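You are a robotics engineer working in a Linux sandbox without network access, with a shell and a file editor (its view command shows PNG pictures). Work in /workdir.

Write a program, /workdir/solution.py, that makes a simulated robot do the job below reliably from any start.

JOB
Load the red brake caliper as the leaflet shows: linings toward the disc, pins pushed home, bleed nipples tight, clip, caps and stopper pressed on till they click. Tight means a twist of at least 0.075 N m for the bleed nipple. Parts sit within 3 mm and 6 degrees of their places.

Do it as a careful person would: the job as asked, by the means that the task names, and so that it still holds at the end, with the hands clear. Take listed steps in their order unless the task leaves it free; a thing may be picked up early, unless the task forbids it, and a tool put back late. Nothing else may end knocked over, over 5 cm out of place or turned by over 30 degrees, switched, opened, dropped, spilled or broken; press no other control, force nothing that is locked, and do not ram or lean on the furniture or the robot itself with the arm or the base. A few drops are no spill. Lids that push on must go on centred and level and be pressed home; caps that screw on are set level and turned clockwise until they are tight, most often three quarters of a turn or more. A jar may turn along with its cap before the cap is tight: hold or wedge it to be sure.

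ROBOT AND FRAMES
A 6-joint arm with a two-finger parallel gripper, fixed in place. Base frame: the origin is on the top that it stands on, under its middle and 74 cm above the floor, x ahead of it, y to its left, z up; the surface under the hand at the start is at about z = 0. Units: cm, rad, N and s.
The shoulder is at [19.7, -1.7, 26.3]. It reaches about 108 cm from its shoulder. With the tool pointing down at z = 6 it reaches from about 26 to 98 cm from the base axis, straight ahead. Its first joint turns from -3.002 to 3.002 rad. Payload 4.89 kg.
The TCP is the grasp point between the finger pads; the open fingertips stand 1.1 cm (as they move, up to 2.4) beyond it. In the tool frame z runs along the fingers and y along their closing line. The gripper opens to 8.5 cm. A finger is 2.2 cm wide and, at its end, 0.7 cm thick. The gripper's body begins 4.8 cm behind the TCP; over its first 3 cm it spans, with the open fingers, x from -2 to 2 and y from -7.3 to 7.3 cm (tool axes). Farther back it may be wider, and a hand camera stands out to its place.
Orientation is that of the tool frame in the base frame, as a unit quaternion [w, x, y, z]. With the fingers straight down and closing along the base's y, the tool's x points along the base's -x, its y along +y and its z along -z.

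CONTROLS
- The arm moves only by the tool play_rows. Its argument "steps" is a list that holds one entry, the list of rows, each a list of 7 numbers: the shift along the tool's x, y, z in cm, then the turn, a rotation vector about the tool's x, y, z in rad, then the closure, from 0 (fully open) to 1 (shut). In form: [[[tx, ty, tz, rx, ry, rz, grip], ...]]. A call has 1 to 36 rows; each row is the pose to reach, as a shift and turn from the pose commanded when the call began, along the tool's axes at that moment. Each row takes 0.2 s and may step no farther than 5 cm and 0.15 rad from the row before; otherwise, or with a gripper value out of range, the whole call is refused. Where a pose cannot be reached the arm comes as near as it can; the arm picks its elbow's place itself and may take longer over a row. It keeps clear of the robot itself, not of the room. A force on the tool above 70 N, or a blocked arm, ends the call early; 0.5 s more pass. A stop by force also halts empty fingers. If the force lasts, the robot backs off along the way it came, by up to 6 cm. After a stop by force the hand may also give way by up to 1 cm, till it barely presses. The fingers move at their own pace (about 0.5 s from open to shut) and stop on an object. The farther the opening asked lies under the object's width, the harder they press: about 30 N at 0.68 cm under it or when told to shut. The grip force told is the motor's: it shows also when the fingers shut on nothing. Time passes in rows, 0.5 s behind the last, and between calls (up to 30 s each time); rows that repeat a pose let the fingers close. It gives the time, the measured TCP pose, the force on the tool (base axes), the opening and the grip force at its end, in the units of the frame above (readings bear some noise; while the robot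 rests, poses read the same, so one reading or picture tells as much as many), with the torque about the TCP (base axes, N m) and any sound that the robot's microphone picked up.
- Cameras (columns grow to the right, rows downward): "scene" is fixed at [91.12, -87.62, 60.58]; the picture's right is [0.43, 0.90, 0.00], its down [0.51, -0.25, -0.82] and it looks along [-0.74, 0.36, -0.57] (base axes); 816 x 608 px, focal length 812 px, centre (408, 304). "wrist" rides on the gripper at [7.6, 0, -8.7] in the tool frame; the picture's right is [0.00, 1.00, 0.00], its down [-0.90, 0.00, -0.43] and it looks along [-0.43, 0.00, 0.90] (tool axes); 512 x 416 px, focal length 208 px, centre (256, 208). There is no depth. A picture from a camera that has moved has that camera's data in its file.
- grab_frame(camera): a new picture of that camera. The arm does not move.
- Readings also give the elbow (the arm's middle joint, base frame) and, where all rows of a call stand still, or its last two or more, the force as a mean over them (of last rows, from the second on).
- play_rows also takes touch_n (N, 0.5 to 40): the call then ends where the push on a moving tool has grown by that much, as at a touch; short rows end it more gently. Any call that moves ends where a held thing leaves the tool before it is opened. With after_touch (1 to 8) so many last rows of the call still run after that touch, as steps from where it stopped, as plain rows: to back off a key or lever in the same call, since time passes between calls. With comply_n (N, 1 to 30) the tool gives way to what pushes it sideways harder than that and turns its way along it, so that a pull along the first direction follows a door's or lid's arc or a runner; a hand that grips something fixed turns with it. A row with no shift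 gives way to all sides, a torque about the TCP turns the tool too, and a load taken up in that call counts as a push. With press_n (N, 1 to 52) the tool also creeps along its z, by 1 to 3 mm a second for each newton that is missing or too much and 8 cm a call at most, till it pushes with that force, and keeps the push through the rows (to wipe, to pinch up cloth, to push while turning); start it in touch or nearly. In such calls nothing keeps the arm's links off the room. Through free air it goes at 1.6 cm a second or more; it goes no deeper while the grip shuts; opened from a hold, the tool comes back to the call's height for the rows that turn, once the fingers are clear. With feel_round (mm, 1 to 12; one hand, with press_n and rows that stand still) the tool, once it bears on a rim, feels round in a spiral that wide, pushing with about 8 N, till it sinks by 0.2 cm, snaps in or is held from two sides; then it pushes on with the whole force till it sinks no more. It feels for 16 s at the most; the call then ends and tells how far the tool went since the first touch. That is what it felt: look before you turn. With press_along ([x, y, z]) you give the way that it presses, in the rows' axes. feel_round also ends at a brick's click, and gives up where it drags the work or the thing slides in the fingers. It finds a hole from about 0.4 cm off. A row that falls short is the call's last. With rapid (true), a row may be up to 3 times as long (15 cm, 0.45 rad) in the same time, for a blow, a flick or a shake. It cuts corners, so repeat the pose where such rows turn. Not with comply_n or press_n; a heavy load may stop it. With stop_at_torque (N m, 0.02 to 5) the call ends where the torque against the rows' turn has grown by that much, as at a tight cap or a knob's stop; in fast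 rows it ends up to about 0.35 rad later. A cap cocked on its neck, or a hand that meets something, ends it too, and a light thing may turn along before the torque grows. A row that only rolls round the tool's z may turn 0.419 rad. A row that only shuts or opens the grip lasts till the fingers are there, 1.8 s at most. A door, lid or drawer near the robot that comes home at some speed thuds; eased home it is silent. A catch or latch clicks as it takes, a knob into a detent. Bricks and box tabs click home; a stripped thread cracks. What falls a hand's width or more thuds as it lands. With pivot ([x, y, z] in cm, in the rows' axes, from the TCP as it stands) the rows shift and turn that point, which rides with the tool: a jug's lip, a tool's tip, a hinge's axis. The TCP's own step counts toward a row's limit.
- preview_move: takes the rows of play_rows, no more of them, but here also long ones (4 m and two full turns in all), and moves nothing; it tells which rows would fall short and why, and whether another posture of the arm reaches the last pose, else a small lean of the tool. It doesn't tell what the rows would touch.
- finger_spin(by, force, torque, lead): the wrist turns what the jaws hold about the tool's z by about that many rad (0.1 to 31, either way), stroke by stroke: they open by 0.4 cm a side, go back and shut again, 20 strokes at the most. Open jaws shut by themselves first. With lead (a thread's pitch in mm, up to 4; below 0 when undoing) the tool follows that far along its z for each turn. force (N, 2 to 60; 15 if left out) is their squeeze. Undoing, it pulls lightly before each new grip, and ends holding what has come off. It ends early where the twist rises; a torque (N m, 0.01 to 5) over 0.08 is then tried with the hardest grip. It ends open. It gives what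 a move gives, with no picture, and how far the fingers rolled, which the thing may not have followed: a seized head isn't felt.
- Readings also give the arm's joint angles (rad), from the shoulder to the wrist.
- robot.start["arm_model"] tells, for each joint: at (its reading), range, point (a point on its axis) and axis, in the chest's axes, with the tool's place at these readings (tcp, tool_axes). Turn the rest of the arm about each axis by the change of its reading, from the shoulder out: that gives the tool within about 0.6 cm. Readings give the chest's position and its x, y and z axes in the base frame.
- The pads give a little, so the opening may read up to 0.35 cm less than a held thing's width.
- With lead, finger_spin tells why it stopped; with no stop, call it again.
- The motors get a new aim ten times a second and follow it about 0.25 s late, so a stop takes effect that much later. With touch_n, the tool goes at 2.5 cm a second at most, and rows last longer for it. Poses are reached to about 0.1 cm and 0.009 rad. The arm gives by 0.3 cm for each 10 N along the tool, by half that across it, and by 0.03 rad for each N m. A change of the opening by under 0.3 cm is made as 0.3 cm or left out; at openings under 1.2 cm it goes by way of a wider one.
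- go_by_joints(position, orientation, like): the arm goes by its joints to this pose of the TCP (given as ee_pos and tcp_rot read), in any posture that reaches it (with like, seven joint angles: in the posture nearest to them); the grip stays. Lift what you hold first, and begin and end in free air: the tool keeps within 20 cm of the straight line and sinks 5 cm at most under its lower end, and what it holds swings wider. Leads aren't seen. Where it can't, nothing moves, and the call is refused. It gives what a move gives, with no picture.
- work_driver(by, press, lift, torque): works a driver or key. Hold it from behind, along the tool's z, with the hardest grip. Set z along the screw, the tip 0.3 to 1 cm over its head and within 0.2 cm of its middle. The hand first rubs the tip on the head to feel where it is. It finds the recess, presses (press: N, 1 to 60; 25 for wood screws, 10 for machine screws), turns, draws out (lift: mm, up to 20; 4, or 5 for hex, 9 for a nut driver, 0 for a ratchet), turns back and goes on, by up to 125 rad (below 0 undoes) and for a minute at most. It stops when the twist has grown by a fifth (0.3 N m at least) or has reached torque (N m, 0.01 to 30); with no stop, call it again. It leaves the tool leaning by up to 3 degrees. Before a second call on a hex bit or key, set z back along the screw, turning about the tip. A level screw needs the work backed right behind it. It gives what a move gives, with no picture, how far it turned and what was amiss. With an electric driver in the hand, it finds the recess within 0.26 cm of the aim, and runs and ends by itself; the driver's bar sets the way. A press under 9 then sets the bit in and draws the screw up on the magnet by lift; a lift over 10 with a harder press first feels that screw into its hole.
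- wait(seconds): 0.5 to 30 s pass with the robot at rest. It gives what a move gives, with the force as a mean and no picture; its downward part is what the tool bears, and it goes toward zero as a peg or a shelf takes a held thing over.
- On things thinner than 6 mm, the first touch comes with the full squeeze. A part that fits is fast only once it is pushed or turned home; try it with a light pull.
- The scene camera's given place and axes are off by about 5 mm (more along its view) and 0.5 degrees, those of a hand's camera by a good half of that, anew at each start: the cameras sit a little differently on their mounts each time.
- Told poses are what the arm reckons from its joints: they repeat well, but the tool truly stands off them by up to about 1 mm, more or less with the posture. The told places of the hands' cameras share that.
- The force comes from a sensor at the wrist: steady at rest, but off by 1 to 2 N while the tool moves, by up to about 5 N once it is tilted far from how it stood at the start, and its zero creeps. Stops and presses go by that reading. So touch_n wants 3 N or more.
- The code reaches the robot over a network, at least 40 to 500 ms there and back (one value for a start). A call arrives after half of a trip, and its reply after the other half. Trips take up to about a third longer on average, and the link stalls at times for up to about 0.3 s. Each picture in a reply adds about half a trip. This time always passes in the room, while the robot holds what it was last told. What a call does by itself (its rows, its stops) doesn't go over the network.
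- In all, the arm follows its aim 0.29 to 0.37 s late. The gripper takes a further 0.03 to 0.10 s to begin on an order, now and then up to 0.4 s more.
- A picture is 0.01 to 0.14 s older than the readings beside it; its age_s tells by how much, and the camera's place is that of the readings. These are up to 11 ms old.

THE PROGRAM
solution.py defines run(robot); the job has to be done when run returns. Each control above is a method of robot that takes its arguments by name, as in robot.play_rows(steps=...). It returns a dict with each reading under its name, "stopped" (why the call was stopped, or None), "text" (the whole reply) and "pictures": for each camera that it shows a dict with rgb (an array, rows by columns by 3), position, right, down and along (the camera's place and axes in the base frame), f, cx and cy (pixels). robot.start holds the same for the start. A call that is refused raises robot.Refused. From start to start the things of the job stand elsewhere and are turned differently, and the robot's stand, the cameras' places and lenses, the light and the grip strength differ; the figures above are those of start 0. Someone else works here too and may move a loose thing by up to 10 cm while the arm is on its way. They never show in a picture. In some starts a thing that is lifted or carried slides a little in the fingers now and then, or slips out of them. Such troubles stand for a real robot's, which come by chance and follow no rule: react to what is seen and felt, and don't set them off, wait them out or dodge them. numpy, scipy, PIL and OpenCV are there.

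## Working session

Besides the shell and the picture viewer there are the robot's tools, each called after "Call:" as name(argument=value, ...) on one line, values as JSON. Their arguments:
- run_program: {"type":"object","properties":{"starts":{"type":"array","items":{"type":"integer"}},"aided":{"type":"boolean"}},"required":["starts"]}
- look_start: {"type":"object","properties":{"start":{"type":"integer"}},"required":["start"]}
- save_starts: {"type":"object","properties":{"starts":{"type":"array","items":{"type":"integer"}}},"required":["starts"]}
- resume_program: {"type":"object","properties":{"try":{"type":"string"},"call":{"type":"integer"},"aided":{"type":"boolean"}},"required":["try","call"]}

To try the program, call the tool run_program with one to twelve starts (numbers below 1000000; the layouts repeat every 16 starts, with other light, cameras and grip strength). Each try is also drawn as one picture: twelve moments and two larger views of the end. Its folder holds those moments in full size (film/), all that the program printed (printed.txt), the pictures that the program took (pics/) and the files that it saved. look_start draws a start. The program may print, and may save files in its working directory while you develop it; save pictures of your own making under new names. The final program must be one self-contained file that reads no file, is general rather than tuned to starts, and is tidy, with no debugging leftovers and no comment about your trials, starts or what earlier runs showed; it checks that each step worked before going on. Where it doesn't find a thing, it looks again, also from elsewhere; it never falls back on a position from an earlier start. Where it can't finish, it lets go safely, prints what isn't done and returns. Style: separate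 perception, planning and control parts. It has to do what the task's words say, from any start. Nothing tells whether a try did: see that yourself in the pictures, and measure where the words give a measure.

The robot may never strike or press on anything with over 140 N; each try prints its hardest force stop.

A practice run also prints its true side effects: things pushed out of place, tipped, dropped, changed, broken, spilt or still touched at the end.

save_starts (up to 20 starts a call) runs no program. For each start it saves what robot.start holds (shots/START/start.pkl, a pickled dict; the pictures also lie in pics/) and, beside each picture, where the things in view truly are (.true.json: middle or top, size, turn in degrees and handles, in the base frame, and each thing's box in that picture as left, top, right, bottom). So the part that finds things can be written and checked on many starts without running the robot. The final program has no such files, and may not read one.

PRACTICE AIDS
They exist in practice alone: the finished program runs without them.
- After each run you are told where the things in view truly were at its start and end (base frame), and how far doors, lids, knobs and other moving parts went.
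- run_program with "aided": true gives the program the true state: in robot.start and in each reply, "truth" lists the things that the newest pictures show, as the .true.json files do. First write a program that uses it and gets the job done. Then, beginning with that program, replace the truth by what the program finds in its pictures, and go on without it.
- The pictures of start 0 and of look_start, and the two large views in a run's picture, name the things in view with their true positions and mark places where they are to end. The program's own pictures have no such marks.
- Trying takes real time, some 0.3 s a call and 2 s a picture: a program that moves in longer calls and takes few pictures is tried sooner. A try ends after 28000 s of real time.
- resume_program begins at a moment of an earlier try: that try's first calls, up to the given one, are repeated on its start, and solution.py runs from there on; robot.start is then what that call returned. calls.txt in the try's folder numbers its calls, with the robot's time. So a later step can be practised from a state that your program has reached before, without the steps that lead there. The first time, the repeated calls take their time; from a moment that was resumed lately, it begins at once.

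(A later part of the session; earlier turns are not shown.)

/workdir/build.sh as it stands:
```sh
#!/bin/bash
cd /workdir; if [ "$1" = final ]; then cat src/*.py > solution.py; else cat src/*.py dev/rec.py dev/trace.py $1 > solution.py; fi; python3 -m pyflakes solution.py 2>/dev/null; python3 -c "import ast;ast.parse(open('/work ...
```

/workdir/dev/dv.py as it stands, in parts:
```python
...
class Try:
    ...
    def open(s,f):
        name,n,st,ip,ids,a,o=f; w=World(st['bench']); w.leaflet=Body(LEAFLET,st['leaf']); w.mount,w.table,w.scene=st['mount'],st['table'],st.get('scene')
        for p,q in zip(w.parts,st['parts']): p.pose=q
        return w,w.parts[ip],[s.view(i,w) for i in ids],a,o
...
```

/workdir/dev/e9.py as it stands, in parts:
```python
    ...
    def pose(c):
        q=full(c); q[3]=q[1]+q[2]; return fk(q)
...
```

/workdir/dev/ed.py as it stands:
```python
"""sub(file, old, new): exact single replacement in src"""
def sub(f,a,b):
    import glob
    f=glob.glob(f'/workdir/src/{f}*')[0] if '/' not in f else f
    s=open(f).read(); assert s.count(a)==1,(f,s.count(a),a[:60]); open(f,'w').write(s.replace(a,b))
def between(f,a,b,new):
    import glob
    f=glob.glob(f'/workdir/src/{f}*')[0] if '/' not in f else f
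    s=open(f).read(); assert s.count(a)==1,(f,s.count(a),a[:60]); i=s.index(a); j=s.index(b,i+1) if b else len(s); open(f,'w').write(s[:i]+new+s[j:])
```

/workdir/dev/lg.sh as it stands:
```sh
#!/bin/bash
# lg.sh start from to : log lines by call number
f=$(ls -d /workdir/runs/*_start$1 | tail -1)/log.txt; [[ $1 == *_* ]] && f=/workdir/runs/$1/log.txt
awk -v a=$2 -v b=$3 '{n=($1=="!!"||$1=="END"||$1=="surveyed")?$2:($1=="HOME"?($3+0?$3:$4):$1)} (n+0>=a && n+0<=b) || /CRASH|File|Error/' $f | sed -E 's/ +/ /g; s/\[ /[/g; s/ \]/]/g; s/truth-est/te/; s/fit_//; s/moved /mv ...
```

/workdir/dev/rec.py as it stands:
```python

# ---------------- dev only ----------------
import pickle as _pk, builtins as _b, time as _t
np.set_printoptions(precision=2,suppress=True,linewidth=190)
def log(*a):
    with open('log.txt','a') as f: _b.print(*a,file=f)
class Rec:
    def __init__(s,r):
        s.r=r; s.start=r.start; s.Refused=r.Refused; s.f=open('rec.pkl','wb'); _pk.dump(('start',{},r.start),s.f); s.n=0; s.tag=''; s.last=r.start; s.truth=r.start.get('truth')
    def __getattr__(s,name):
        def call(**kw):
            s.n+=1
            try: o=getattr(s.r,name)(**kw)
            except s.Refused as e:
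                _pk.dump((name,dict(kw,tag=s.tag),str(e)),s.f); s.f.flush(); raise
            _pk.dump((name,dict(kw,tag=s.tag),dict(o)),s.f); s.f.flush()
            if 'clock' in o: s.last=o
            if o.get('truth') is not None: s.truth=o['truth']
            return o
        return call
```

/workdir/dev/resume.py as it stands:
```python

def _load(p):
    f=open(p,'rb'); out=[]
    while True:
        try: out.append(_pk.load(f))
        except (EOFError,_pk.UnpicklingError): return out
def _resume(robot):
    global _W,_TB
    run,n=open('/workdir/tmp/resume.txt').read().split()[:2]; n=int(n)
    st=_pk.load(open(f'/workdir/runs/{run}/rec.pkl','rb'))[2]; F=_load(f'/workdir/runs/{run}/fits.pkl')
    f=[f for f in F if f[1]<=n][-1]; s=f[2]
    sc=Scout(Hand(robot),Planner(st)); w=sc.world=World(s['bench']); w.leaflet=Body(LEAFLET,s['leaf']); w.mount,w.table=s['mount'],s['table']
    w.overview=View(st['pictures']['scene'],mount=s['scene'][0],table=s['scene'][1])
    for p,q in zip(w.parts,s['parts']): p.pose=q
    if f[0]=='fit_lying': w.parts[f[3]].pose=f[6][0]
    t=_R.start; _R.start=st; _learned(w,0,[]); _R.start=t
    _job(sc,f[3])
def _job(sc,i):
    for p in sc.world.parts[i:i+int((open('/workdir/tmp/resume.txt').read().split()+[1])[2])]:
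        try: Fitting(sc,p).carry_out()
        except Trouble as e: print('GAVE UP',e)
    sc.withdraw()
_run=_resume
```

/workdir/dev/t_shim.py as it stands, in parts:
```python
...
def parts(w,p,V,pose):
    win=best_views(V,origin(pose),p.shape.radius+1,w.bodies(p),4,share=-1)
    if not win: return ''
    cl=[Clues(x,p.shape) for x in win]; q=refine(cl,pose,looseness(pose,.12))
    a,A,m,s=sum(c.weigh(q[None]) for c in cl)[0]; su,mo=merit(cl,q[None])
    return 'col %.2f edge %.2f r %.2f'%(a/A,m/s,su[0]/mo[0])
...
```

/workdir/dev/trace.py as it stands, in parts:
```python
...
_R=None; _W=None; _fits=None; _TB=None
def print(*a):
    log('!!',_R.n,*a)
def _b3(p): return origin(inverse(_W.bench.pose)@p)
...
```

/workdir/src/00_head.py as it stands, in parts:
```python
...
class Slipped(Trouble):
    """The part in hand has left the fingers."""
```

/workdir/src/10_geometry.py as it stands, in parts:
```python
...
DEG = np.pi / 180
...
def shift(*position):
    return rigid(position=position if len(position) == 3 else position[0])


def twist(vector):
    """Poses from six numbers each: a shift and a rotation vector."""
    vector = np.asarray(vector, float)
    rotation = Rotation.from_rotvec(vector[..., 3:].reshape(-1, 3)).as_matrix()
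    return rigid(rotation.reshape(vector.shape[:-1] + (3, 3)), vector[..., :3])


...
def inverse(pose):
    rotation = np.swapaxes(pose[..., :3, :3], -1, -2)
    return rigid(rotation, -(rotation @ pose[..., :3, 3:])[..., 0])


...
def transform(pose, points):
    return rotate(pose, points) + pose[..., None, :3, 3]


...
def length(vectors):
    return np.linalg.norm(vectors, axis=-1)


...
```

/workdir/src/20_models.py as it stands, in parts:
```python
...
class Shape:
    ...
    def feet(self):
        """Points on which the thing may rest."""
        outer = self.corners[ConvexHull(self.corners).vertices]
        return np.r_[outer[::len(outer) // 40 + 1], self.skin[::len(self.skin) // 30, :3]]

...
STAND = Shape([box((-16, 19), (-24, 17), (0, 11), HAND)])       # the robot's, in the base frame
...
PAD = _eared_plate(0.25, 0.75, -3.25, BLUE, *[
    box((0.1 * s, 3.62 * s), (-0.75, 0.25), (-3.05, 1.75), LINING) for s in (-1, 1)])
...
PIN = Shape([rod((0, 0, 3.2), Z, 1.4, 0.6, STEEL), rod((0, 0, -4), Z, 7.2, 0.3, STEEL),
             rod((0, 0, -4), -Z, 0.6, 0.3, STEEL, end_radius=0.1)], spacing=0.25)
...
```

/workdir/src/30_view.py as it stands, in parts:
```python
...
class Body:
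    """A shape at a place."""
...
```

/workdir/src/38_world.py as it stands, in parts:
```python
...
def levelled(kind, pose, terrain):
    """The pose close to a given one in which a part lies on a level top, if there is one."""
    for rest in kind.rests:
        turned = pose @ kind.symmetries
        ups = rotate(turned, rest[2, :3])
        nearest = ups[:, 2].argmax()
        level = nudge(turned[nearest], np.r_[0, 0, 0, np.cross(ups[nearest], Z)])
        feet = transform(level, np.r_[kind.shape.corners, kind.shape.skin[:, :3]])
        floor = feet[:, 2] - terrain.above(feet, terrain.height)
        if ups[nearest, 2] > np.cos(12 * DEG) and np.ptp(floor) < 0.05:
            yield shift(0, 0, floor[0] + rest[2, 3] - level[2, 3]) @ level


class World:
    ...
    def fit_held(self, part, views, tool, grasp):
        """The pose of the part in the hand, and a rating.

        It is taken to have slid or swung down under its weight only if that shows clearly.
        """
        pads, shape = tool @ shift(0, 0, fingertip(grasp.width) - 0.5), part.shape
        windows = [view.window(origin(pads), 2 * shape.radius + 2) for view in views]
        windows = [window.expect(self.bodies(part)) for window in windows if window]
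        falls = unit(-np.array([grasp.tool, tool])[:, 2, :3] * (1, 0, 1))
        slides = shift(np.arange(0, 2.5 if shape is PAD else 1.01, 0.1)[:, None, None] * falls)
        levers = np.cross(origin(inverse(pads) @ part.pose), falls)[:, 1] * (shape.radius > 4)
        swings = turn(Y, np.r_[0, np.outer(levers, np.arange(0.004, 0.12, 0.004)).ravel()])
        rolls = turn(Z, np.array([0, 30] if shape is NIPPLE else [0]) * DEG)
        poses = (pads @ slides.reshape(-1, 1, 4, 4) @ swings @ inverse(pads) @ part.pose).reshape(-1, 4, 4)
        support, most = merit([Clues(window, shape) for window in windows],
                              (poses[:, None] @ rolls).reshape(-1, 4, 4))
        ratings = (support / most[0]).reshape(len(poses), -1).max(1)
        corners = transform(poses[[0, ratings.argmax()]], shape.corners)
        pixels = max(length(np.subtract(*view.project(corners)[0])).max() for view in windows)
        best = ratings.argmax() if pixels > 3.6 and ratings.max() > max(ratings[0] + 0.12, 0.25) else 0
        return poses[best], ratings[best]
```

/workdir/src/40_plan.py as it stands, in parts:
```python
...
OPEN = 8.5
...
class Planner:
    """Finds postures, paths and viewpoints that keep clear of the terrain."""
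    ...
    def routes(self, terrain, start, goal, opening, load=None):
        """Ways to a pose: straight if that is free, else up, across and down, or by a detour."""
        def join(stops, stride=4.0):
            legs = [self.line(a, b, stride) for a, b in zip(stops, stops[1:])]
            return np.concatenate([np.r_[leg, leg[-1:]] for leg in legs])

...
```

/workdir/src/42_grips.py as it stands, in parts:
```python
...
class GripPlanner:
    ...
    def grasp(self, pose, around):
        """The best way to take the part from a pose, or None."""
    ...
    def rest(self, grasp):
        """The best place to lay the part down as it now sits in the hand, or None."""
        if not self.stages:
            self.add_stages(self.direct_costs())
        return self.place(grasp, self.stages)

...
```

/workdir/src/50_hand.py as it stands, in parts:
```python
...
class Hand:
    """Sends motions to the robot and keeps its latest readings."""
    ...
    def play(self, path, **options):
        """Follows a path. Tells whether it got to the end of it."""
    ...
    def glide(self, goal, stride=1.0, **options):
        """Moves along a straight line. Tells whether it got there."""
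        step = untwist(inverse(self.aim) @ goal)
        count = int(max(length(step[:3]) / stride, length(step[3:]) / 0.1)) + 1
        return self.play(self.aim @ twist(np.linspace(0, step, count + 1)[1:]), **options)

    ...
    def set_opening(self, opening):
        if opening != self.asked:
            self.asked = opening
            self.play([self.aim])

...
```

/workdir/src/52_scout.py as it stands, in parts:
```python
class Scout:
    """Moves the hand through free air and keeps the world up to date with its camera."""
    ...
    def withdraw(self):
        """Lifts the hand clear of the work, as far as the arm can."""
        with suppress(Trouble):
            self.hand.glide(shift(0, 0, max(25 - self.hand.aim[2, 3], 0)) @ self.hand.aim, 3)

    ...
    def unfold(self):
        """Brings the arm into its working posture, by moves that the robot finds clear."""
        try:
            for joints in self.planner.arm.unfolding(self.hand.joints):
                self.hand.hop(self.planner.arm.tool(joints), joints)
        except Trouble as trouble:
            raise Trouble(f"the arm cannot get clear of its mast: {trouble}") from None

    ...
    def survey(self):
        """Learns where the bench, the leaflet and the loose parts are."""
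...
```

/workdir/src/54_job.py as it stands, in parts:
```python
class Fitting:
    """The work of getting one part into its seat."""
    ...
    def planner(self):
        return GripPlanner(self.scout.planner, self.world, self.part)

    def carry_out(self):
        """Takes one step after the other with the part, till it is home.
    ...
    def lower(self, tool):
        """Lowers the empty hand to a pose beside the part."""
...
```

```bash
cd /workdir/dev; cat > _e.py <<'E'
from ed import *
sub('38','falls)[:, 1] * (shape.radius > 4)','falls)[:, 1] * (shape in (PAD, PIN))')
sub('38','''        if ups[nearest, 2] > np.cos(12 * DEG) and np.ptp(floor) < 0.05:
            yield shift(0, 0, floor[0] + rest[2, 3] - level[2, 3]) @ level
''','''        borne = transform(inverse(level), feet[floor > floor.max() - 0.05])
        if ups[nearest, 2] > np.cos(12 * DEG) and (
                len(borne) == len(feet) or kind.perches and length(borne.mean(0)) < 1.5):
            yield shift(0, 0, floor.max() + rest[2, 3] - level[2, 3]) @ level
''')
E
python3 _e.py; cat > chaos.py <<'E'

import os as _os
_seed=int(_os.getcwd().split('start')[-1]) if 'start' in _os.getcwd() else int(abs(_t.time()*1e3))%1000
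_dice=np.random.default_rng(_seed); _dropped=set(); _CH=open('/workdir/tmp/chaos.txt').read().split()
_carry=Fitting.carry
def _drop(f,tool,terrain):
    i=f.world.parts.index(f.part)
    if i in _dropped or f.kind.name.split()[-1] not in _CH: return _carry(f,tool,terrain)
    _dropped.add(i); h=f.hand
    path=next(f.scout.planner.routes(terrain,h.aim,tool,round(h.opening,1),Body(f.kind.shape,f.grasp.held)))
    path=path[:max(int(len(path)*_dice.uniform(.15,.7)),2)]
    h.play(path); g=h.aim@twist(np.r_[0,0,-1,_dice.normal(size=3)*.12]); h.glide(g)
    log(' ',_R.n,'CHAOS',f.kind.name,_b3(h.pose@f.grasp.held)); h.set_opening(OPEN); f.grasp=None
    raise Slipped('chaos')
Fitting.carry=_drop
def _run(robot):
    sc=Scout(Hand(robot),Planner(robot.start)); sc.unfold(); sc.survey(); log('seed',_seed)
    last=max(i for i,p in enumerate(sc.world.parts) if p.kind.name.split()[-1] in _CH)
    for p in sc.world.parts[:last+1]:
        try: Fitting(sc,p).carry_out()
        except Trouble as e: print('GAVE UP',e)
    sc.withdraw()
E
cd ..; echo "pad shim pin" > tmp/chaos.txt; ./build.sh dev/chaos.py
```

```text
(no output)
```

Call:
run_program(starts=[0,1,2,3,5,6,8,10], aided=true)

```text
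start 0: the program ran to its end; ended at 2480 s after 978 calls; force stops 0; side effects: none; picture: runs/028_start0/film.png
truly, at the start (base frame, cm): caliper pad middle [45.2, -75.8, 4.0], turned 135.0 degrees; pad shim middle [38.2, -82.7, 4.6], turned 135.0 degrees; pad pin middle [11.5, -57.0, 2.3], turned 135.0 degrees; caliper pad middle [41.8, -79.1, 4.0], turned 135.0 degrees; pad shim middle [35.3, -85.7, 4.6], turned 135.0 degrees; pad pin middle [14.0, -59.5, 2.3], turned 135.0 degrees; spring clip middle [10.3, -40.4, 0.9], turned -180.0 degrees; bleed nipple middle [14.5, -43.9, 0.7], turned -171.0 degrees; bleed nipple middle [4.9, -47.2, 0.7], turned 9.0 degrees; dust cap middle [28.8, -55.9, 1.4], turned 43.0 degrees; dust cap middle [17.0, -73.7, 0.8], turned -71.0 degrees; port stopper middle [13.6, -69.9, 0.9], turned -40.0 degrees; caliper leaflet middle [0.3, -79.7, 13.3], turned 133.0 degrees; thick washer middle [-0.5, -38.5, 2.0], turned 135.0 degrees; base gasket middle [-6.7, -43.3, 1.9], turned 135.0 degrees; thick washer middle [-3.0, -36.0, 2.0], turned 135.0 degrees
truly, at the end (base frame, cm): caliper pad middle [37.9, -53.3, 0.8], turned 155.0 degrees; pad shim middle [30.8, -64.1, 5.8], turned -45.0 degrees; pad pin middle [27.7, -63.6, 7.6], turned 135.0 degrees; caliper pad middle [28.2, -66.6, 5.2], turned 135.0 degrees; pad shim middle [27.6, -67.3, 5.8], turned -45.0 degrees; pad pin middle [31.1, -67.0, 7.6], turned -45.0 degrees; spring clip middle [10.3, -40.4, 0.9], turned -180.0 degrees; bleed nipple middle [14.5, -43.9, 0.7], turned -171.0 degrees; bleed nipple middle [4.9, -47.2, 0.7], turned 9.0 degrees; dust cap middle [28.8, -55.9, 1.4], turned 43.0 degrees; dust cap middle [17.0, -73.7, 0.8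], turned -71.0 degrees; port stopper middle [19.0, -69.6, 0.9], turned -108.0 degrees; caliper leaflet middle [0.3, -79.7, 13.3], turned 133.0 degrees; thick washer middle [-0.5, -38.5, 2.0], turned 135.0 degrees

start 1: the program ran to its end; ended at 1622 s after 782 calls; force stops 0; side effects: none; picture: runs/028_start1/film.png
truly, at the start (base frame, cm): caliper pad middle [21.7, 85.5, 4.0], turned -90.0 degrees; pad shim middle [31.5, 85.5, 4.6], turned -90.0 degrees; pad pin middle [32.2, 48.4, 2.3], turned -90.0 degrees; caliper pad middle [26.5, 85.5, 4.0], turned -90.0 degrees; pad shim middle [35.7, 85.5, 4.6], turned -90.0 degrees; pad pin middle [32.2, 52.0, 2.3], turned -90.0 degrees; spring clip middle [13.3, 50.6, 0.9], turned -117.0 degrees; bleed nipple middle [23.2, 55.5, 0.8], turned -13.0 degrees; bleed nipple middle [23.2, 39.6, 0.7], turned -147.0 degrees; dust cap middle [30.3, 36.5, 0.8], turned 171.0 degrees; dust cap middle [19.4, 78.6, 0.8], turned -58.0 degrees; port stopper middle [25.0, 77.7, 0.9], turned -96.0 degrees; base gasket middle [35.4, 25.9, 1.9], turned -90.0 degrees; head gasket middle [35.4, 17.1, 1.9], turned -90.0 degrees; thick washer middle [27.6, 23.3, 2.0], turned -90.0 degrees; thick washer middle [27.6, 26.9, 2.0], turned -90.0 degrees
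truly, at the end (base frame, cm): caliper pad middle [24.4, 66.9, 5.2], turned 90.0 degrees; pad shim middle [19.8, 78.5, 0.8], turned 154.0 degrees; pad pin middle [25.4, 64.6, 7.6], turned -90.0 degrees; caliper pad middle [27.2, 66.9, 5.2], turned -90.0 degrees; pad shim middle [28.1, 67.0, 5.8], turned -90.0 degrees; pad pin middle [25.4, 69.4, 7.6], turned -90.0 degrees; spring clip middle [13.3, 50.6, 0.9], turned -117.0 degrees; bleed nipple middle [23.2, 55.4, 0.8], turned -15.0 degrees; bleed nipple middle [23.2, 39.6, 0.7], turned -147.0 degrees; dust cap middle [30.3, 36.5, 0.8], turned 171.0 degrees; dust cap middle [14.0, 84.8, 0.7], turned 105.0 degrees; port stopper middle [31.8, 76.9, 0.9], turned -91.0 degrees; caliper leaflet middle [55.3, 67.2, 13.3], turned -96.0 degrees; thick washer middle [27.6, 26.9, 2.0], turned -90.0 degrees

start 2: the program ran to its end; ended at 2323 s after 1094 calls; force stops 2, the hardest at 70 N; side effects: none; picture: runs/028_start2/film.png
truly, at the start (base frame, cm): caliper pad middle [21.7, 85.5, 4.0], turned -90.0 degrees; pad shim middle [31.5, 85.5, 4.6], turned -90.0 degrees; pad pin middle [32.2, 48.4, 2.3], turned -90.0 degrees; caliper pad middle [26.5, 85.5, 4.0], turned -90.0 degrees; pad shim middle [35.7, 85.5, 4.6], turned -90.0 degrees; pad pin middle [32.2, 52.0, 2.3], turned -90.0 degrees; spring clip middle [36.7, 70.0, 0.9], turned 106.0 degrees; bleed nipple middle [39.1, 42.7, 0.7], turned -144.0 degrees; bleed nipple middle [40.0, 61.5, 0.7], turned 144.0 degrees; dust cap middle [34.1, 37.5, 0.8], turned 52.0 degrees; dust cap middle [11.7, 42.8, 0.8], turned -33.0 degrees; port stopper middle [17.2, 51.4, 0.9], turned 65.0 degrees
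truly, at the end (base frame, cm): caliper pad middle [24.3, 67.0, 5.2], turned 91.0 degrees; pad pin middle [25.4, 64.6, 7.6], turned -90.0 degrees; caliper pad middle [27.2, 66.9, 5.2], turned -90.0 degrees; pad shim middle [24.0, 85.6, 2.7], turned 90.0 degrees; pad pin middle [25.4, 69.4, 7.6], turned -90.0 degrees; spring clip middle [36.7, 70.2, 0.9], turned 106.0 degrees; bleed nipple middle [39.1, 42.7, 0.7], turned -144.0 degrees; bleed nipple middle [36.5, 66.2, 0.7], turned 22.0 degrees; dust cap middle [34.1, 37.5, 0.8], turned 52.0 degrees; dust cap middle [11.7, 42.8, 0.8], turned -33.0 degrees; port stopper middle [17.2, 51.4, 0.9], turned 65.0 degrees; caliper leaflet middle [55.2, 70.1, 13.3], turned -93.0 degrees; thick washer middle [27.6, 26.9, 2.0], turned -90.0 degrees

start 3: the program ran to its end; ended at 1233 s after 665 calls; force stops 0; side effects: none; picture: runs/028_start3/film.png
truly, at the start (base frame, cm): caliper pad middle [21.7, 75.5, 4.0], turned -90.0 degrees; pad shim middle [31.5, 75.5, 4.6], turned -90.0 degrees; pad pin middle [32.2, 38.4, 2.3], turned -90.0 degrees; caliper pad middle [26.5, 75.5, 4.0], turned -90.0 degrees; pad shim middle [35.7, 75.5, 4.6], turned -90.0 degrees; pad pin middle [32.2, 42.0, 2.3], turned -90.0 degrees; spring clip middle [37.9, 32.0, 1.3], turned 136.0 degrees; bleed nipple middle [37.3, 53.9, 0.7], turned -94.0 degrees; bleed nipple middle [11.4, 50.5, 0.7], turned -1.0 degrees; dust cap middle [39.6, 59.5, 0.8], turned -144.0 degrees; dust cap middle [41.3, 50.8, 0.8], turned 80.0 degrees; port stopper middle [22.6, 26.4, 0.9], turned 6.0 degrees; thick washer middle [27.6, 16.9, 2.0], turned -90.0 degrees
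truly, at the end (base frame, cm): caliper pad middle [24.4, 56.9, 5.2], turned 90.0 degrees; pad shim middle [23.5, 90.5, 0.1], turned -153.0 degrees; pad pin middle [25.4, 54.6, 7.6], turned 90.0 degrees; caliper pad middle [27.2, 57.0, 5.2], turned -90.0 degrees; pad shim middle [28.1, 57.1, 5.8], turned 90.0 degrees; pad pin middle [25.4, 59.4, 7.6], turned -90.0 degrees; spring clip middle [37.9, 32.0, 1.3], turned 136.0 degrees; bleed nipple middle [37.3, 53.9, 0.7], turned -94.0 degrees; bleed nipple middle [3.0, 49.7, 0.7], turned 0.0 degrees; dust cap middle [39.6, 59.5, 0.8], turned -144.0 degrees; dust cap middle [41.3, 50.8, 0.8], turned 80.0 degrees; port stopper middle [22.6, 26.4, 0.9], turned 6.0 degrees; caliper leaflet middle [55.6, 62.3, 13.3], turned -93.0 degrees; thick washer middle [27.6, 16.9, 2.0], turned -90.0 degrees

start 5: the program ran to its end; ended at 2194 s after 1280 calls; force stops 1, the hardest at 88 N; side effects: none; picture: runs/028_start5/film.png
truly, at the start (base frame, cm): caliper pad middle [45.2, -68.7, 4.0], turned 135.0 degrees; pad shim middle [38.2, -75.7, 4.6], turned 135.0 degrees; pad pin middle [11.5, -49.9, 2.3], turned 135.0 degrees; caliper pad middle [41.8, -72.1, 4.0], turned 135.0 degrees; pad shim middle [35.3, -78.6, 4.6], turned 135.0 degrees; pad pin middle [14.0, -52.4, 2.3], turned 135.0 degrees; spring clip middle [35.8, -46.7, 0.9], turned 172.0 degrees; bleed nipple middle [42.7, -61.2, 0.7], turned -61.0 degrees; bleed nipple middle [32.1, -51.0, 1.3], turned 25.0 degrees; dust cap middle [20.2, -67.6, 0.8], turned 76.0 degrees; dust cap middle [9.6, -63.2, 0.8], turned -78.0 degrees; port stopper middle [3.0, -52.1, 0.8], turned -108.0 degrees; caliper leaflet middle [7.5, -80.9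, 13.3], turned 136.0 degrees; base gasket middle [-6.7, -36.3, 1.9], turned 135.0 degrees; thick washer middle [-0.5, -31.5, 2.0], turned 135.0 degrees; thick washer middle [-3.0, -28.9, 2.0], turned 135.0 degrees
truly, at the end (base frame, cm): caliper pad middle [39.3, -66.0, 2.2], turned -45.0 degrees; pad shim middle [33.9, -71.8, 1.6], turned 136.0 degrees; pad pin middle [27.7, -56.6, 7.6], turned 135.0 degrees; caliper pad middle [43.2, -43.8, 0.8], turned 69.0 degrees; pad shim middle [21.7, -73.0, 0.1], turned 170.0 degrees; pad pin middle [31.1, -60.0, 7.6], turned 135.0 degrees; spring clip middle [35.8, -46.6, 0.9], turned 172.0 degrees; bleed nipple middle [42.7, -61.2, 0.7], turned -61.0 degrees; bleed nipple middle [32.1, -51.0, 1.3], turned 25.0 degrees; dust cap middle [20.2, -67.6, 0.8], turned 76.0 degrees; dust cap middle [9.6, -63.2, 0.8], turned -78.0 degrees; port stopper middle [3.0, -52.1, 0.8], turned -108.0 degrees; caliper leaflet middle [7.5, -80.9, 13.3], turned 136.0 degrees; thick washer middle [-0.5, -31.5, 2.0], turned 135.0 degrees

start 6: the program ran to its end; ended at 1511 s after 808 calls; force stops 0; side effects: none; picture: runs/028_start6/film.png
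truly, at the start (base frame, cm): caliper pad middle [45.2, -68.7, 4.0], turned 135.0 degrees; pad shim middle [38.2, -75.7, 4.6], turned 135.0 degrees; pad pin middle [11.5, -49.9, 2.3], turned 135.0 degrees; caliper pad middle [41.8, -72.1, 4.0], turned 135.0 degrees; pad shim middle [35.3, -78.6, 4.6], turned 135.0 degrees; pad pin middle [14.0, -52.4, 2.3], turned 135.0 degrees; spring clip middle [25.4, -72.3, 0.9], turned 47.0 degrees; bleed nipple middle [36.4, -68.6, 0.7], turned -74.0 degrees; bleed nipple middle [8.4, -40.7, 0.7], turned -135.0 degrees; dust cap middle [19.0, -65.8, 0.8], turned -32.0 degrees; dust cap middle [-2.9, -49.2, 0.8], turned -138.0 degrees; port stopper middle [49.7, -58.2, 0.9], turned -43.0 degrees
truly, at the end (base frame, cm): caliper pad middle [30.2, -57.6, 5.2], turned -45.0 degrees; pad pin middle [27.7, -56.6, 7.6], turned -45.0 degrees; caliper pad middle [28.1, -59.4, 5.2], turned 135.0 degrees; pad shim middle [52.1, -84.4, 0.1], turned 143.0 degrees; pad pin middle [31.1, -59.9, 7.6], turned 135.0 degrees; spring clip middle [25.4, -72.3, 0.9], turned 47.0 degrees; bleed nipple middle [34.8, -69.9, 0.7], turned -68.0 degrees; bleed nipple middle [8.4, -40.7, 0.7], turned -135.0 degrees; dust cap middle [19.0, -65.8, 0.8], turned -32.0 degrees; dust cap middle [-2.9, -49.2, 0.8], turned -138.0 degrees; port stopper middle [49.7, -58.2, 0.9], turned -43.0 degrees; caliper leaflet middle [-1.2, -70.5, 13.3], turned 137.0 degrees; thick washer middle [-0.5, -31.5, 2.0], turned 135.0 degrees

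start 8: the program ran to its end; ended at 11121 s after 7305 calls; force stops 0; side effects: none; picture: runs/028_start8/film.png
truly, at the start (base frame, cm): caliper pad middle [21.7, 80.5, 4.0], turned -90.0 degrees; pad shim middle [31.5, 80.5, 4.6], turned -90.0 degrees; pad pin middle [32.2, 43.4, 2.3], turned -90.0 degrees; caliper pad middle [26.5, 80.5, 4.0], turned -90.0 degrees; pad shim middle [35.7, 80.5, 4.6], turned -90.0 degrees; pad pin middle [32.2, 47.0, 2.3], turned -90.0 degrees; spring clip middle [24.7, 31.6, 0.9], turned -122.0 degrees; bleed nipple middle [14.1, 37.1, 0.7], turned -55.0 degrees; bleed nipple middle [31.9, 72.7, 0.7], turned 133.0 degrees; dust cap middle [24.3, 38.4, 1.6], turned 133.0 degrees; dust cap middle [40.2, 48.7, 0.8], turned -140.0 degrees; port stopper middle [28.7, 53.2, 1.5], turned -28.0 degrees; caliper leaflet middle [56.4, 50.4, 13.3], turned -87.0 degrees
truly, at the end (base frame, cm): caliper pad middle [24.4, 62.0, 5.2], turned -90.0 degrees; pad shim middle [31.5, 83.0, 4.6], turned -90.0 degrees; pad pin middle [32.1, 43.5, 2.3], turned -89.0 degrees; caliper pad middle [27.2, 61.9, 5.2], turned -90.0 degrees; pad shim middle [28.2, 62.0, 5.8], turned 90.0 degrees; pad pin middle [10.8, 64.1, 0.5], turned 136.0 degrees; spring clip middle [24.7, 31.6, 0.9], turned -122.0 degrees; bleed nipple middle [14.1, 37.1, 0.7], turned -55.0 degrees; bleed nipple middle [36.4, 72.3, 0.7], turned -23.0 degrees; dust cap middle [24.3, 38.4, 1.6], turned 133.0 degrees; dust cap middle [40.2, 48.7, 0.8], turned -140.0 degrees; port stopper middle [29.1, 53.9, 1.5], turned 59.0 degrees; thick washer middle [27.6, 21.9, 2.0], turned -90.0 degrees; base gasket middle [35.4, 20.9, 1.9], turned -90.0 degrees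; caliper leaflet middle [56.4, 50.4, 13.3], turned -87.0 degrees; thick washer middle [27.6, 18.3, 2.0], turned -90.0 degrees

start 10: the program ran to its end; ended at 2538 s after 1101 calls; force stops 0; side effects: none; picture: runs/028_start10/film.png
truly, at the start (base frame, cm): caliper pad middle [21.6, 90.5, 4.0], turned -90.0 degrees; pad shim middle [31.5, 90.5, 4.6], turned -90.0 degrees; pad pin middle [32.2, 53.5, 2.3], turned -90.0 degrees; caliper pad middle [26.4, 90.5, 4.0], turned -90.0 degrees; pad shim middle [35.7, 90.5, 4.6], turned -90.0 degrees; pad pin middle [32.2, 57.0, 2.3], turned -90.0 degrees; spring clip middle [35.5, 76.2, 1.2], turned 19.0 degrees; bleed nipple middle [34.3, 42.4, 0.7], turned 75.0 degrees; bleed nipple middle [17.1, 67.5, 0.7], turned 154.0 degrees; dust cap middle [18.5, 39.4, 0.8], turned 64.0 degrees; dust cap middle [10.3, 63.3, 0.8], turned 62.0 degrees; port stopper middle [27.6, 43.0, 0.9], turned 51.0 degrees; thick washer middle [27.6, 31.9, 2.0], turned -90.0 degrees
truly, at the end (base frame, cm): caliper pad middle [27.1, 71.9, 5.2], turned -90.0 degrees; pad shim middle [23.6, 72.0, 5.8], turned -90.0 degrees; pad pin middle [25.4, 69.6, 7.6], turned -90.0 degrees; caliper pad middle [10.4, 74.2, 0.8], turned -142.0 degrees; pad shim middle [28.1, 72.0, 5.8], turned -90.0 degrees; pad pin middle [25.4, 74.4, 7.6], turned 90.0 degrees; spring clip middle [36.2, 74.7, 1.2], turned -12.0 degrees; bleed nipple middle [34.3, 42.4, 0.7], turned 75.0 degrees; bleed nipple middle [17.1, 67.5, 0.7], turned 154.0 degrees; dust cap middle [18.5, 39.4, 0.8], turned 64.0 degrees; dust cap middle [10.3, 63.3, 0.8], turned 62.0 degrees; port stopper middle [27.6, 43.0, 0.9], turned 51.0 degrees;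 caliper leaflet middle [55.4, 75.1, 13.3], turned -95.0 degrees
```

```bash
cd /workdir; cat > dev/sm2.py <<'E'
import sys,glob,re,itertools
for d in sorted(glob.glob(f'/workdir/runs/{sys.argv[1]}_start*'),key=lambda s:int(s.split('start')[1])):
    ev=[]
    for l in open(d+'/log.txt'):
        w=l.split()
        if w[0]=='HOME': ev.append(('%s'%w[-5][:3].upper(),w[-4]))
        elif w[0]=='!!':
            t=' '.join(w[2:]); t='GAVEUP' if 'GAVE' in t else 'STOP' if 'Stopped' in t else t.split(': ',1)[-1]
            for a,b in (('slipped','SLIP'),('no way','noway'),('moved','moved'),('missed','miss'),('met some','met'),('not get','reach'),('stuck','stuck'),('no longer','gone'),('not in its','noseat'),('stopped on','STOPPED'),('chaos','*')):
                if a in t: t=b
            ev.append((t[:30],w[1]))
        elif w[0] in('CRASH','END'): ev.append((w[0],w[1]))
        elif len(w)>1 and w[1] in('DRAG','SET_DOWN'): ev.append((w[1].lower()[:4],w[0]))
        elif len(w)>2 and w[1]=='place' and 'gap None' in l: ev.append(('stage',w[0]))
    out=[]
    for k,g in itertools.groupby(ev,key=lambda e:e[0]):
        g=list(g); out.append(f'{k}{g[0][1]}'+(f'x{len(g)}' if len(g)>1 and k not in('PAD','SHI','PIN','NIP','CAP') else ''.join(','+e[1] for e in g[1:])))
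    print('==',d.split('start')[1],' '.join(out)[:int(sys.argv[2]) if len(sys.argv)>2 else 500])
E
python3 dev/sm2.py 028 700; sed -i 's/| tail -1)/2>\/dev\/null | tail -1)/' dev/lg.sh
```

```text
== 0 *50 drag70x19 GAVEUP358 *377 stage405 PAD454 *471 stage485x3 SHI585 *603 stage636x2 SHI706 *725 PIN777 *796 met810x2 drag834x3 met904x2 drag928 PIN977 END978
== 1 *50 stage78 PAD125 *144 PAD194 moved204 *223 miss250x2 drag277 miss297x2 drag324 miss348 SLIP366 drag374 miss397 noway406x8 GAVEUP448 *466 stage485x3 SHI598 *617 PIN654 *673 miss702 moved714x4 PIN781 END782
== 2 SLIP48 stage78 SLIP110 PAD124 *143 stage172 SLIP173 stage189 SLIP214 stage230 PAD276 *293 drag313 moved316 noway324 drag330 moved334 drag342 moved346 drag354 moved357 drag365 moved368 drag376 moved380 drag388 moved393 noway401x11 GAVEUP461 SLIP475 *493 miss521x2 drag549 SLIP551 miss569x2 drag597 moved600 miss613x2 drag642 moved645 miss659x2 noway687 miss702 noway711 met724 miss742 noway751 stage769 GAVEUP779 *798 miss831 met848 drag856 moved859 SLIP875 miss910 drag919 PIN964 *983 miss1011 met1027 drag1035 moved1055 PIN1093 END1094
== 3 *52 stage80x2 PAD152 *171 drag192x2 stage232 PAD285 *302 miss331 SLIP350 GAVEUP351 *369 stage403x3 SHI509 *528 stage559 PIN607 *626 PIN664 END665
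== 5 *52 drag72 SLIP74 drag82x4 moved134 GAVEUP214 *234 stage262 SLIP289 drag312x2 STOPPED330 GAVEUP346 *363 drag369x19 SLIP650 GAVEUP650 *668 drag674 moved678 drag686x2 SLIP703 drag711x2 noway742x2 drag755 noway771x11 GAVEUP831 *849 stage864 PIN909 *928 drag948 met973 drag981x4 stage1203 PIN1279 END1280
== 6 *52 stage81 PAD129 *148 PAD200 *218 drag275 moved279 drag287 moved290 drag298 moved301x3 drag329 moved332x3 drag363 moved366 drag374 moved377x4 noway417 miss430 moved442x4 GAVEUP474 *490 noway511x19 GAVEUP619 *637 moved661 drag669 moved673x2 PIN736 *755 PIN807 END808
== 8 *52 drag72x4 GAVEUP301 *320 stage348 PAD427 miss495 noway504 miss515 drag524 moved528 drag537 moved540 drag548 moved551 noway559 miss571 noway580 miss591 noway600x2 miss618 drag627 moved630 miss645 noway654 miss668x2 drag691 moved694 noway702 GAVEUP702 *718 miss730x2 drag755 moved759 stage789 SLIP790 met804x2 drag827x3 stage886 SHI931 *950 drag956 stage981x10 set_2728 stage2896x7 GAVEUP3954 *3973 stage4153x19 GAVEUP7304 END7305
== 10 *50 drag70x2 SLIP88 drag96 SLIP98 drag105x14 moved404 drag412x2 GAVEUP436 drag458x3 SLIP510 drag519 stage542 *545 stage574x3 PAD650 *667 stage697x2 SHI776 miss807 stage828 *831 miss843 stage865x2 SHI946 *965 PIN1019 *1038 SLIP1061 PIN1100 END1101
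```

```bash
cd /workdir
dev/lg.sh 0 45 105 170; echo; dev/lg.sh 10 45 125 170; echo; dev/lg.sh 8 45 110 170
```

```text
 47 place [-0. -1.38 5.65] gap 0.4 tilt 0 w1.48
 49 CHAOS pad [-9.34 -3.09 13.96]
 50 heard thud
!! 50 pad: chaos
 56 lying pad [-17.65 -1.08 4.99] z [-0.97 -0.08 -0.21] r=-0.25 mv3.54 103deg te [-0.82 1.68 -0.99] t2
 64 candidates pad [-9. -13.5 0.8] 0.66
 70 lying pad [-8.94 -13.53 0.75] z [-0.36 0.93 -0.] r=0.72 mv0.10 3deg te [0.01 0.06 0.05] t90
 70 grasp None stages
 70 DRAG [-8.94 -13.53 3.93] tilt 0 [3.46 -2. 0.]
 76 blocked 0.43 before [-8.92 -13.51 3.86] F[0.1 0.4 1.2] w0.00
 86 lying pad [-5.67 -15.37 0.75] z [-0.36 0.93 -0.] r=0.71 mv0.96 0deg te [-0. -0.07 0.05] t90
 86 grasp None stages
 86 DRAG [-5.67 -15.37 3.93] tilt 0 [3.99 -0. 0.]
 92 blocked 0.45 before [-5.72 -15.35 3.87] F[-0.1 0.5 1.2] w0.00
 102 lying pad [-1.72 -15.39 0.75] z [-0.36 0.93 -0.] r=0.69 mv1.16 0deg te [0. -0.06 0.05] t90
 102 grasp None stages
 102 DRAG [-1.72 -15.39 3.93] tilt 0 [3.99 -0. 0.]

 47 held pad [-18.46 -4.13 5.23] z [0. -0.01 1.] r=0.45 mv1.30 0deg te [0.02 -0.07 0.27] t2
 47 place [0. -1.38 5.65] gap 0.4 tilt 15 w1.52
 49 CHAOS pad [-6.81 -1.63 14.64]
!! 50 pad: chaos
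 56 lying pad [-18.48 -2.02 4.93] z [1. -0. 0.02] r=-0.26 mv2.14 89deg te [0.04 2.62 -0.93] t2
 64 candidates pad [-12.2 5.6 1.5] 0.57 [-13.9 18.8 4.7] 0.17
 70 lying pad [-12.07 5.59 1.41] z [0.98 -0. -0.2] r=0.58 mv0.11 4deg te [0.03 -0.09 -0.11] t101
 70 grasp None stages
 70 DRAG [-11.35 6. 4.45] tilt 20 [-1.03 -3.86 -0.]
 76 blocked 0.50 before [-11.38 6. 4.44] F[-0.7 0.3 0.8] w0.00
 86 lying pad [-12.1 5.3 1.47] z [0.98 -0. -0.17] r=0.57 mv2.51 2deg te [-0.04 -0.1 -0.07] t99
 86 grasp None stages
 86 DRAG [-11.69 6.02 4.51] tilt 20 [3.46 2. 0.]
!! 88 pad: it slipped out of the fingers
 96 lying pad [-10.73 2.71 2.66] z [0.64 0.76 -0.12] r=0.52 mv3.17 50deg te [-0.01 -0.11 -0.06] t97
 96 grasp None 
 96 DRAG [-10.73 2.71 5.86] tilt 0 [-0. -3.99 -0.]
!! 98 pad: it slipped out of the fingers
 105 lying pad [-10.78 2.65 2.69] z [0.63 0.76 -0.12] r=0.46 mv0.08 0deg te [0.04 -0.05 -0.09] t97
 105 grasp None 
 105 DRAG [-10.78 2.65 5.89] tilt 0 [-0. -3.99 -0.]
 110 blocked 0.51 before [-10.75 2.68 5.9] F[-0.2 -0.7 1.3] w0.00
 120 lying pad [-13.42 2.61 2.79] z [-0.74 -0.68 -0.03] r=0.14 mv3.82 173deg te [1.28 2.79 -1.49] t101

 49 place [-0. -1.38 5.65] gap 0.4 tilt 0 w1.47
 51 CHAOS pad [-13.95 -2.79 14.01]
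!! 52 pad: chaos
 58 lying pad [-16.31 -7.24 4.28] z [-0.05 0.09 1.] r=-0.18 mv4.38 6deg te [-2.18 7.94 -0.28] t2
 66 candidates pad [-13.6 7.8 2.3] 0.61
 72 lying pad [-13.77 7.81 2.45] z [0.86 -0. -0.5] r=0.63 mv0.23 1deg te [0.08 -0.01 -0.15] t122
 72 grasp None stages
 72 DRAG [-12.94 7.81 5.59] tilt 20 [3.86 1.03 -0.]
 79 blocked 0.56 before [-12.89 7.82 5.64] F[-0.1 -0.2 0.] w0.00
 89 lying pad [-13.74 7.81 2.43] z [0.87 0. -0.5] r=0.63 mv2.76 0deg te [0.15 -0.01 -0.13] t121
 89 grasp None stages
 89 DRAG [-13.02 8.23 5.57] tilt 20 [3.86 1.03 -0.]
 95 blocked 0.62 before [-13.01 8.22 5.69] F[0.1 -0.1 0.9] w0.00
 105 lying pad [-13.28 7.87 2.41] z [0.92 -0. -0.4] r=0.56 mv2.34 6deg te [-0.01 0.03 -0.21] t119
 105 grasp None stages
 105 DRAG [-13.28 7.87 5.64] tilt 0 [3.46 2. -0.]
 110 blocked 0.73 before [-13.3 7.88 5.86] F[0.2 0.1 0.6] w0.00
```

```bash
cd /workdir; dev/lg.sh 1 223 300 150; echo; dev/lg.sh 3 302 352 150; echo; dev/lg.sh 6 218 292 150; dev/lg.sh 6 490 512 150
```

```text
 223 heard thud
!! 223 shim: chaos
 229 lying shim [-18.56 10.12 6.01] z [-0.03 0.07 1.] r=-0.12 mv4.31 179deg te [0.07 -0.22 -1.41] t0
 238 candidates shim [-10.4 -7. 1.] 0.52 [-19.3 25.3 13.4] 0.47 [-1.6 3.8 11.9] 0.31
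 244 lying shim [-10.42 -6.98 0.93] z [1. 0.03 -0.03] r=0.59 mv0.04 0deg te [0.03 0.08 -0.13] t92
 244 grasp [-10.73 -6.99 2.08] tilt 2 w7.8 o8.5 stages
!! 250 shim: the fingers missed it
 259 lying shim [-10.85 -6.43 0.93] z [1. -0.01 -0.02] r=0.29 mv0.76 180deg te [0.06 0.03 -0.13] t92
 259 grasp [-13.57 -6.4 2.36] tilt 1 w7.8 o8.5 stages
 266 blocked 0.30 before [-13.56 -6.42 1.99] F[0.6 -0.1 0.6] w8.32
 267 graze -0.15
!! 268 shim: the fingers missed it
 277 lying shim [-11.07 -7.8 0.86] z [1. -0.05 -0.01] r=0.46 mv1.80 10deg te [-0.02 0. -0.16] t91
 277 grasp [-11.06 -8.03 2.28] tilt 9 w7.6 o8.5 stages
 277 DRAG [-10.87 -8.15 3.39] tilt 0 [-0. -4.08 0.]
 282 blocked 0.37 before [-10.9 -8.11 3.26] F[-0.4 0.1 1.8] w0.00
 292 lying shim [-11.07 -8.6 0.75] z [1. -0.1 -0.03] r=0.6 mv2.06 3deg te [-0.02 -0. -0.15] t91
 292 grasp [-11.05 -8.79 2.17] tilt 8 w7.6 o8.5 stages
!! 297 shim: the fingers missed it

 302 heard thud
!! 302 shim: chaos
 308 lying shim [-18.69 10.34 6.06] z [0.18 0.17 -0.97] r=-0.12 mv4.74 170deg te [0.2 -0.44 -1.46] t0
 316 candidates shim [-32.3 -2.8 0.2] 0.68 [-4.9 4.3 6.9] 0.48 [1.1 13.1 2.4] 0.16
 322 lying shim [-32.34 -2.79 0.1] z [0.9 0.45 0.] r=0.79 mv0.10 0deg te [0.05 -0.01 -0.] t90
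 322 grasp [-32.87 -3.06 1.47] tilt 0 w7.8 o8.5 stages
 329 blocked 0.25 before [-32.91 -3.03 1.04] F[0. 0.6 1.2] w8.52
 330 graze -0.23
!! 331 shim: the fingers missed it
 340 lying shim [-32.76 -2.09 0.1] z [0.89 0.45 0.] r=0.77 mv0.77 0deg te [0.07 -0.01 -0.] t90
 340 grasp [-32.76 -2.09 1.54] tilt 0 w7.6 o8.3 stages
 348 blocked 0.23 before [-32.75 -2.15 1.1] F[0.1 0.2 0.8] w8.37
 349 graze -0.24
!! 350 shim: it slipped out of the fingers
 351 carry_out raised it slipped out of the fingers
!! 351 GAVE UP it slipped out of the fingers

!! 218 shim: chaos
 224 lying shim [-16.92 5.69 4.75] z [-1. 0. 0.05] r=-0.08 mv2.80 87deg te [-1.62 4.17 -0.15] t0
 233 candidates shim [-3.3 2.3 11.6] 0.29 [0.7 6.5 6.] 0.18
 239 lying shim [-7.61 -0.31 3.52] z [-0.27 0.72 -0.64] r=0.08 mv9.53 87deg te [-10.93 10.17 1.08] t0
 245 lying shim [-0.03 -2.25 5.79] z [-0. 0.02 1.] r=0.01 mv8.74 172deg te [-18.52 12.12 -1.19] t0
 269 candidates shim [40.4 0.1 3.4] 0.40 [2.5 9.5 4.] 0.21 [38.2 10.2 6.] 0.13
 275 lying shim [40.39 -1.65 5.97] z [0.13 -0.74 -0.66] r=0.41 mv3.11 103deg te [-58.93 11.51 -1.37] t0
 275 grasp None 
 275 DRAG [38.88 -2.04 8.05] tilt 40 [-3.94 -1.06 0.]
!! 279 shim: it has been moved
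 287 lying shim [42.04 -5.37 12.71] z [0.98 -0.1 0.18] r=0.38 mv7.87 88deg te [-60.58 15.24 -8.11] t0
 287 grasp None 
 287 DRAG [40.53 -5.77 14.74] tilt 40 [-2.89 2.89 0.]
!! 290 shim: it has been moved
!! 490 shim: chaos
 496 lying shim [-16.57 5.31 4.78] z [-0.99 0.08 0.08] r=-0.11 mv5.52 86deg te [-17.95 -3.22 -4.68] t90
 505 candidates shim [-34.5 2.1 0.1] 0.66 [-6.3 -3.2 8.7] 0.21 [4.5 5.8 9.] 0.18
 511 lying shim [-34.49 2.13 0.1] z [0.14 -0.99 0.] r=0.69 mv0.04 0deg te [-0.04 -0.04 -0.] t90
 511 grasp None 
 511 drag raised found no way to take it
!! 511 shim: found no way to take it
```

```bash
cd /workdir; dev/lg.sh 2 293 335 150; echo; dev/lg.sh 2 475 555 150; echo;  dev/lg.sh 8 430 530 150
```

```text
!! 293 shim: chaos
 299 lying shim [-17.24 3.44 5.27] z [-0.99 -0.07 -0.1] r=-0.07 mv3.15 155deg te [-1.25 6.46 -0.67] t0
 307 candidates shim [5.4 17.5 4.7] 0.34
 313 lying shim [6.37 20.57 4.73] z [-0.1 -0.5 -0.86] r=0.15 mv3.17 62deg te [-24.86 -10.67 -0.13] t0
 313 grasp None 
 313 DRAG [6.37 19.36 7.22] tilt 20 [-0. -4.08 -0.]
!! 316 shim: it has been moved
 324 lying shim [6.45 21.12 4.31] z [-0.03 -0.46 -0.89] r=0.28 mv0.69 10deg te [-24.94 -11.22 0.29] t0
 324 grasp None 
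 324 drag raised found no way to take it
!! 324 shim: found no way to take it
 330 lying shim [6.4 20.88 4.14] z [-0.04 -0.52 -0.85] r=0.33 mv0.29 4deg te [-24.89 -10.98 0.46] t0
 330 grasp None 
 330 DRAG [5.6 19.02 6.05] tilt 40 [-1.06 -3.94 -0.]
!! 334 shim: it has been moved

!! 475 shim: it slipped out of the fingers
 483 lying shim [-18.5 9.92 4.6] z [0. 0.01 1.] r=0.57 mv0.05 0deg te [0.01 0.08 -0.] t0
 483 grasp [-18.25 9.96 9.78] tilt 0 w0.2 o1.3 
 490 place [0. 2.27 5.9] gap 0.1 tilt 0 w0.20
 492 CHAOS shim [-10.86 6.3 15.42]
 493 heard thud
!! 493 shim: chaos
 499 lying shim [-17.23 9.88 4.86] z [-0.97 -0. -0.25] r=-0.02 mv2.54 105deg te [26.84 3.92 -4.76] t90
 508 candidates shim [7.9 13.8 2.2] 0.56
 514 lying shim [9.98 14.86 0.2] z [0.35 0.94 -0.01] r=0.18 mv3.12 114deg te [-0.37 -1.06 -0.1] t90
 514 grasp [10.04 15.01 1.57] tilt 0 w7.8 o8.5 stages
 520 graze -0.45
!! 521 shim: the fingers missed it
 530 lying shim [6.6 14.81 1.71] z [-0.4 -0.91 0.09] r=0.27 mv3.42 175deg te [0.61 -0.11 -1.61] t90
 530 grasp [7.19 15.76 2.57] tilt 41 w7.8 o8.5 stages
 538 blocked 0.52 before [7.16 15.76 2.42] F[-0.5 -0.1 2.2] w8.36
 539 graze -0.00
!! 540 shim: the fingers missed it
 549 lying shim [7.53 13.84 0.2] z [-0.1 -1. 0.01] r=0.74 mv1.60 21deg te [-0.02 -0.04 -0.1] t90
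 549 grasp [7.72 15.84 1.55] tilt 0 w7.8 o8.5 stages
 549 DRAG [8.02 13.09 2.72] tilt 0 [-3.54 -2.04 0.]
!! 551 shim: it slipped out of the fingers

 434 lying shim [-21.07 5.48 4.64] z [-0. -0.06 1.] r=0.12 mv2.58 179deg te [-0.02 0.02 -0.04] t4
 442 candidates shim [17.4 7.2 6.8] 0.37 [15.6 -4.6 4.9] 0.34
 448 lying shim [18.86 1.11 4.29] z [-0.38 -0.49 -0.79] r=-0.04 mv6.72 152deg te [-39.95 4.39 0.31] t4
 454 lying shim [21.29 -5.01 3.7] z [-0.99 -0. 0.12] r=-0.18 mv5.84 166deg te [-42.38 10.51 0.9] t4
 478 candidates shim [-11. -5.1 3.4] 0.39 [41.1 -0. 3.4] 0.38 [-2.5 -3.1 7.4] 0.11
 484 lying shim [-0.01 -2.28 5.86] z [-0.01 -0.03 1.] r=-0.14 mv11.59 130deg te [-21.08 7.78 -1.26] t4
 490 lying shim [43.52 0.41 5.12] z [0.95 -0.26 0.18] r=0.32 mv3.00 160deg te [-64.61 5.09 -0.52] t4
 490 grasp [43.4 0.59 6.01] tilt 27 w7.6 o8.5 stages
!! 495 shim: the fingers missed it
 504 lying shim [46.59 0.67 3.1] z [-0.99 0.16 -0.] r=0.32 mv3.68 168deg te [-67.68 4.83 1.5] t4
 504 grasp None 
 504 drag raised found no way to take it
!! 504 shim: found no way to take it
 510 lying shim [44.81 -0.55 5.18] z [-0.91 -0.15 -0.39] r=0.3 mv3.00 40deg te [-65.9 6.05 -0.58] t4
 510 grasp [44.21 -0.85 6.66] tilt 31 w7.6 o8.5 stages
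!! 515 shim: the fingers missed it
 524 lying shim [44.87 -1.58 4.94] z [-0.91 -0.08 -0.42] r=0.32 mv1.07 168deg te [-65.96 7.08 -0.34] t4
 524 grasp None 
 524 DRAG [44.46 -0.86 7.37] tilt 20 [-3.54 2.04 0.]
!! 528 shim: it has been moved
```

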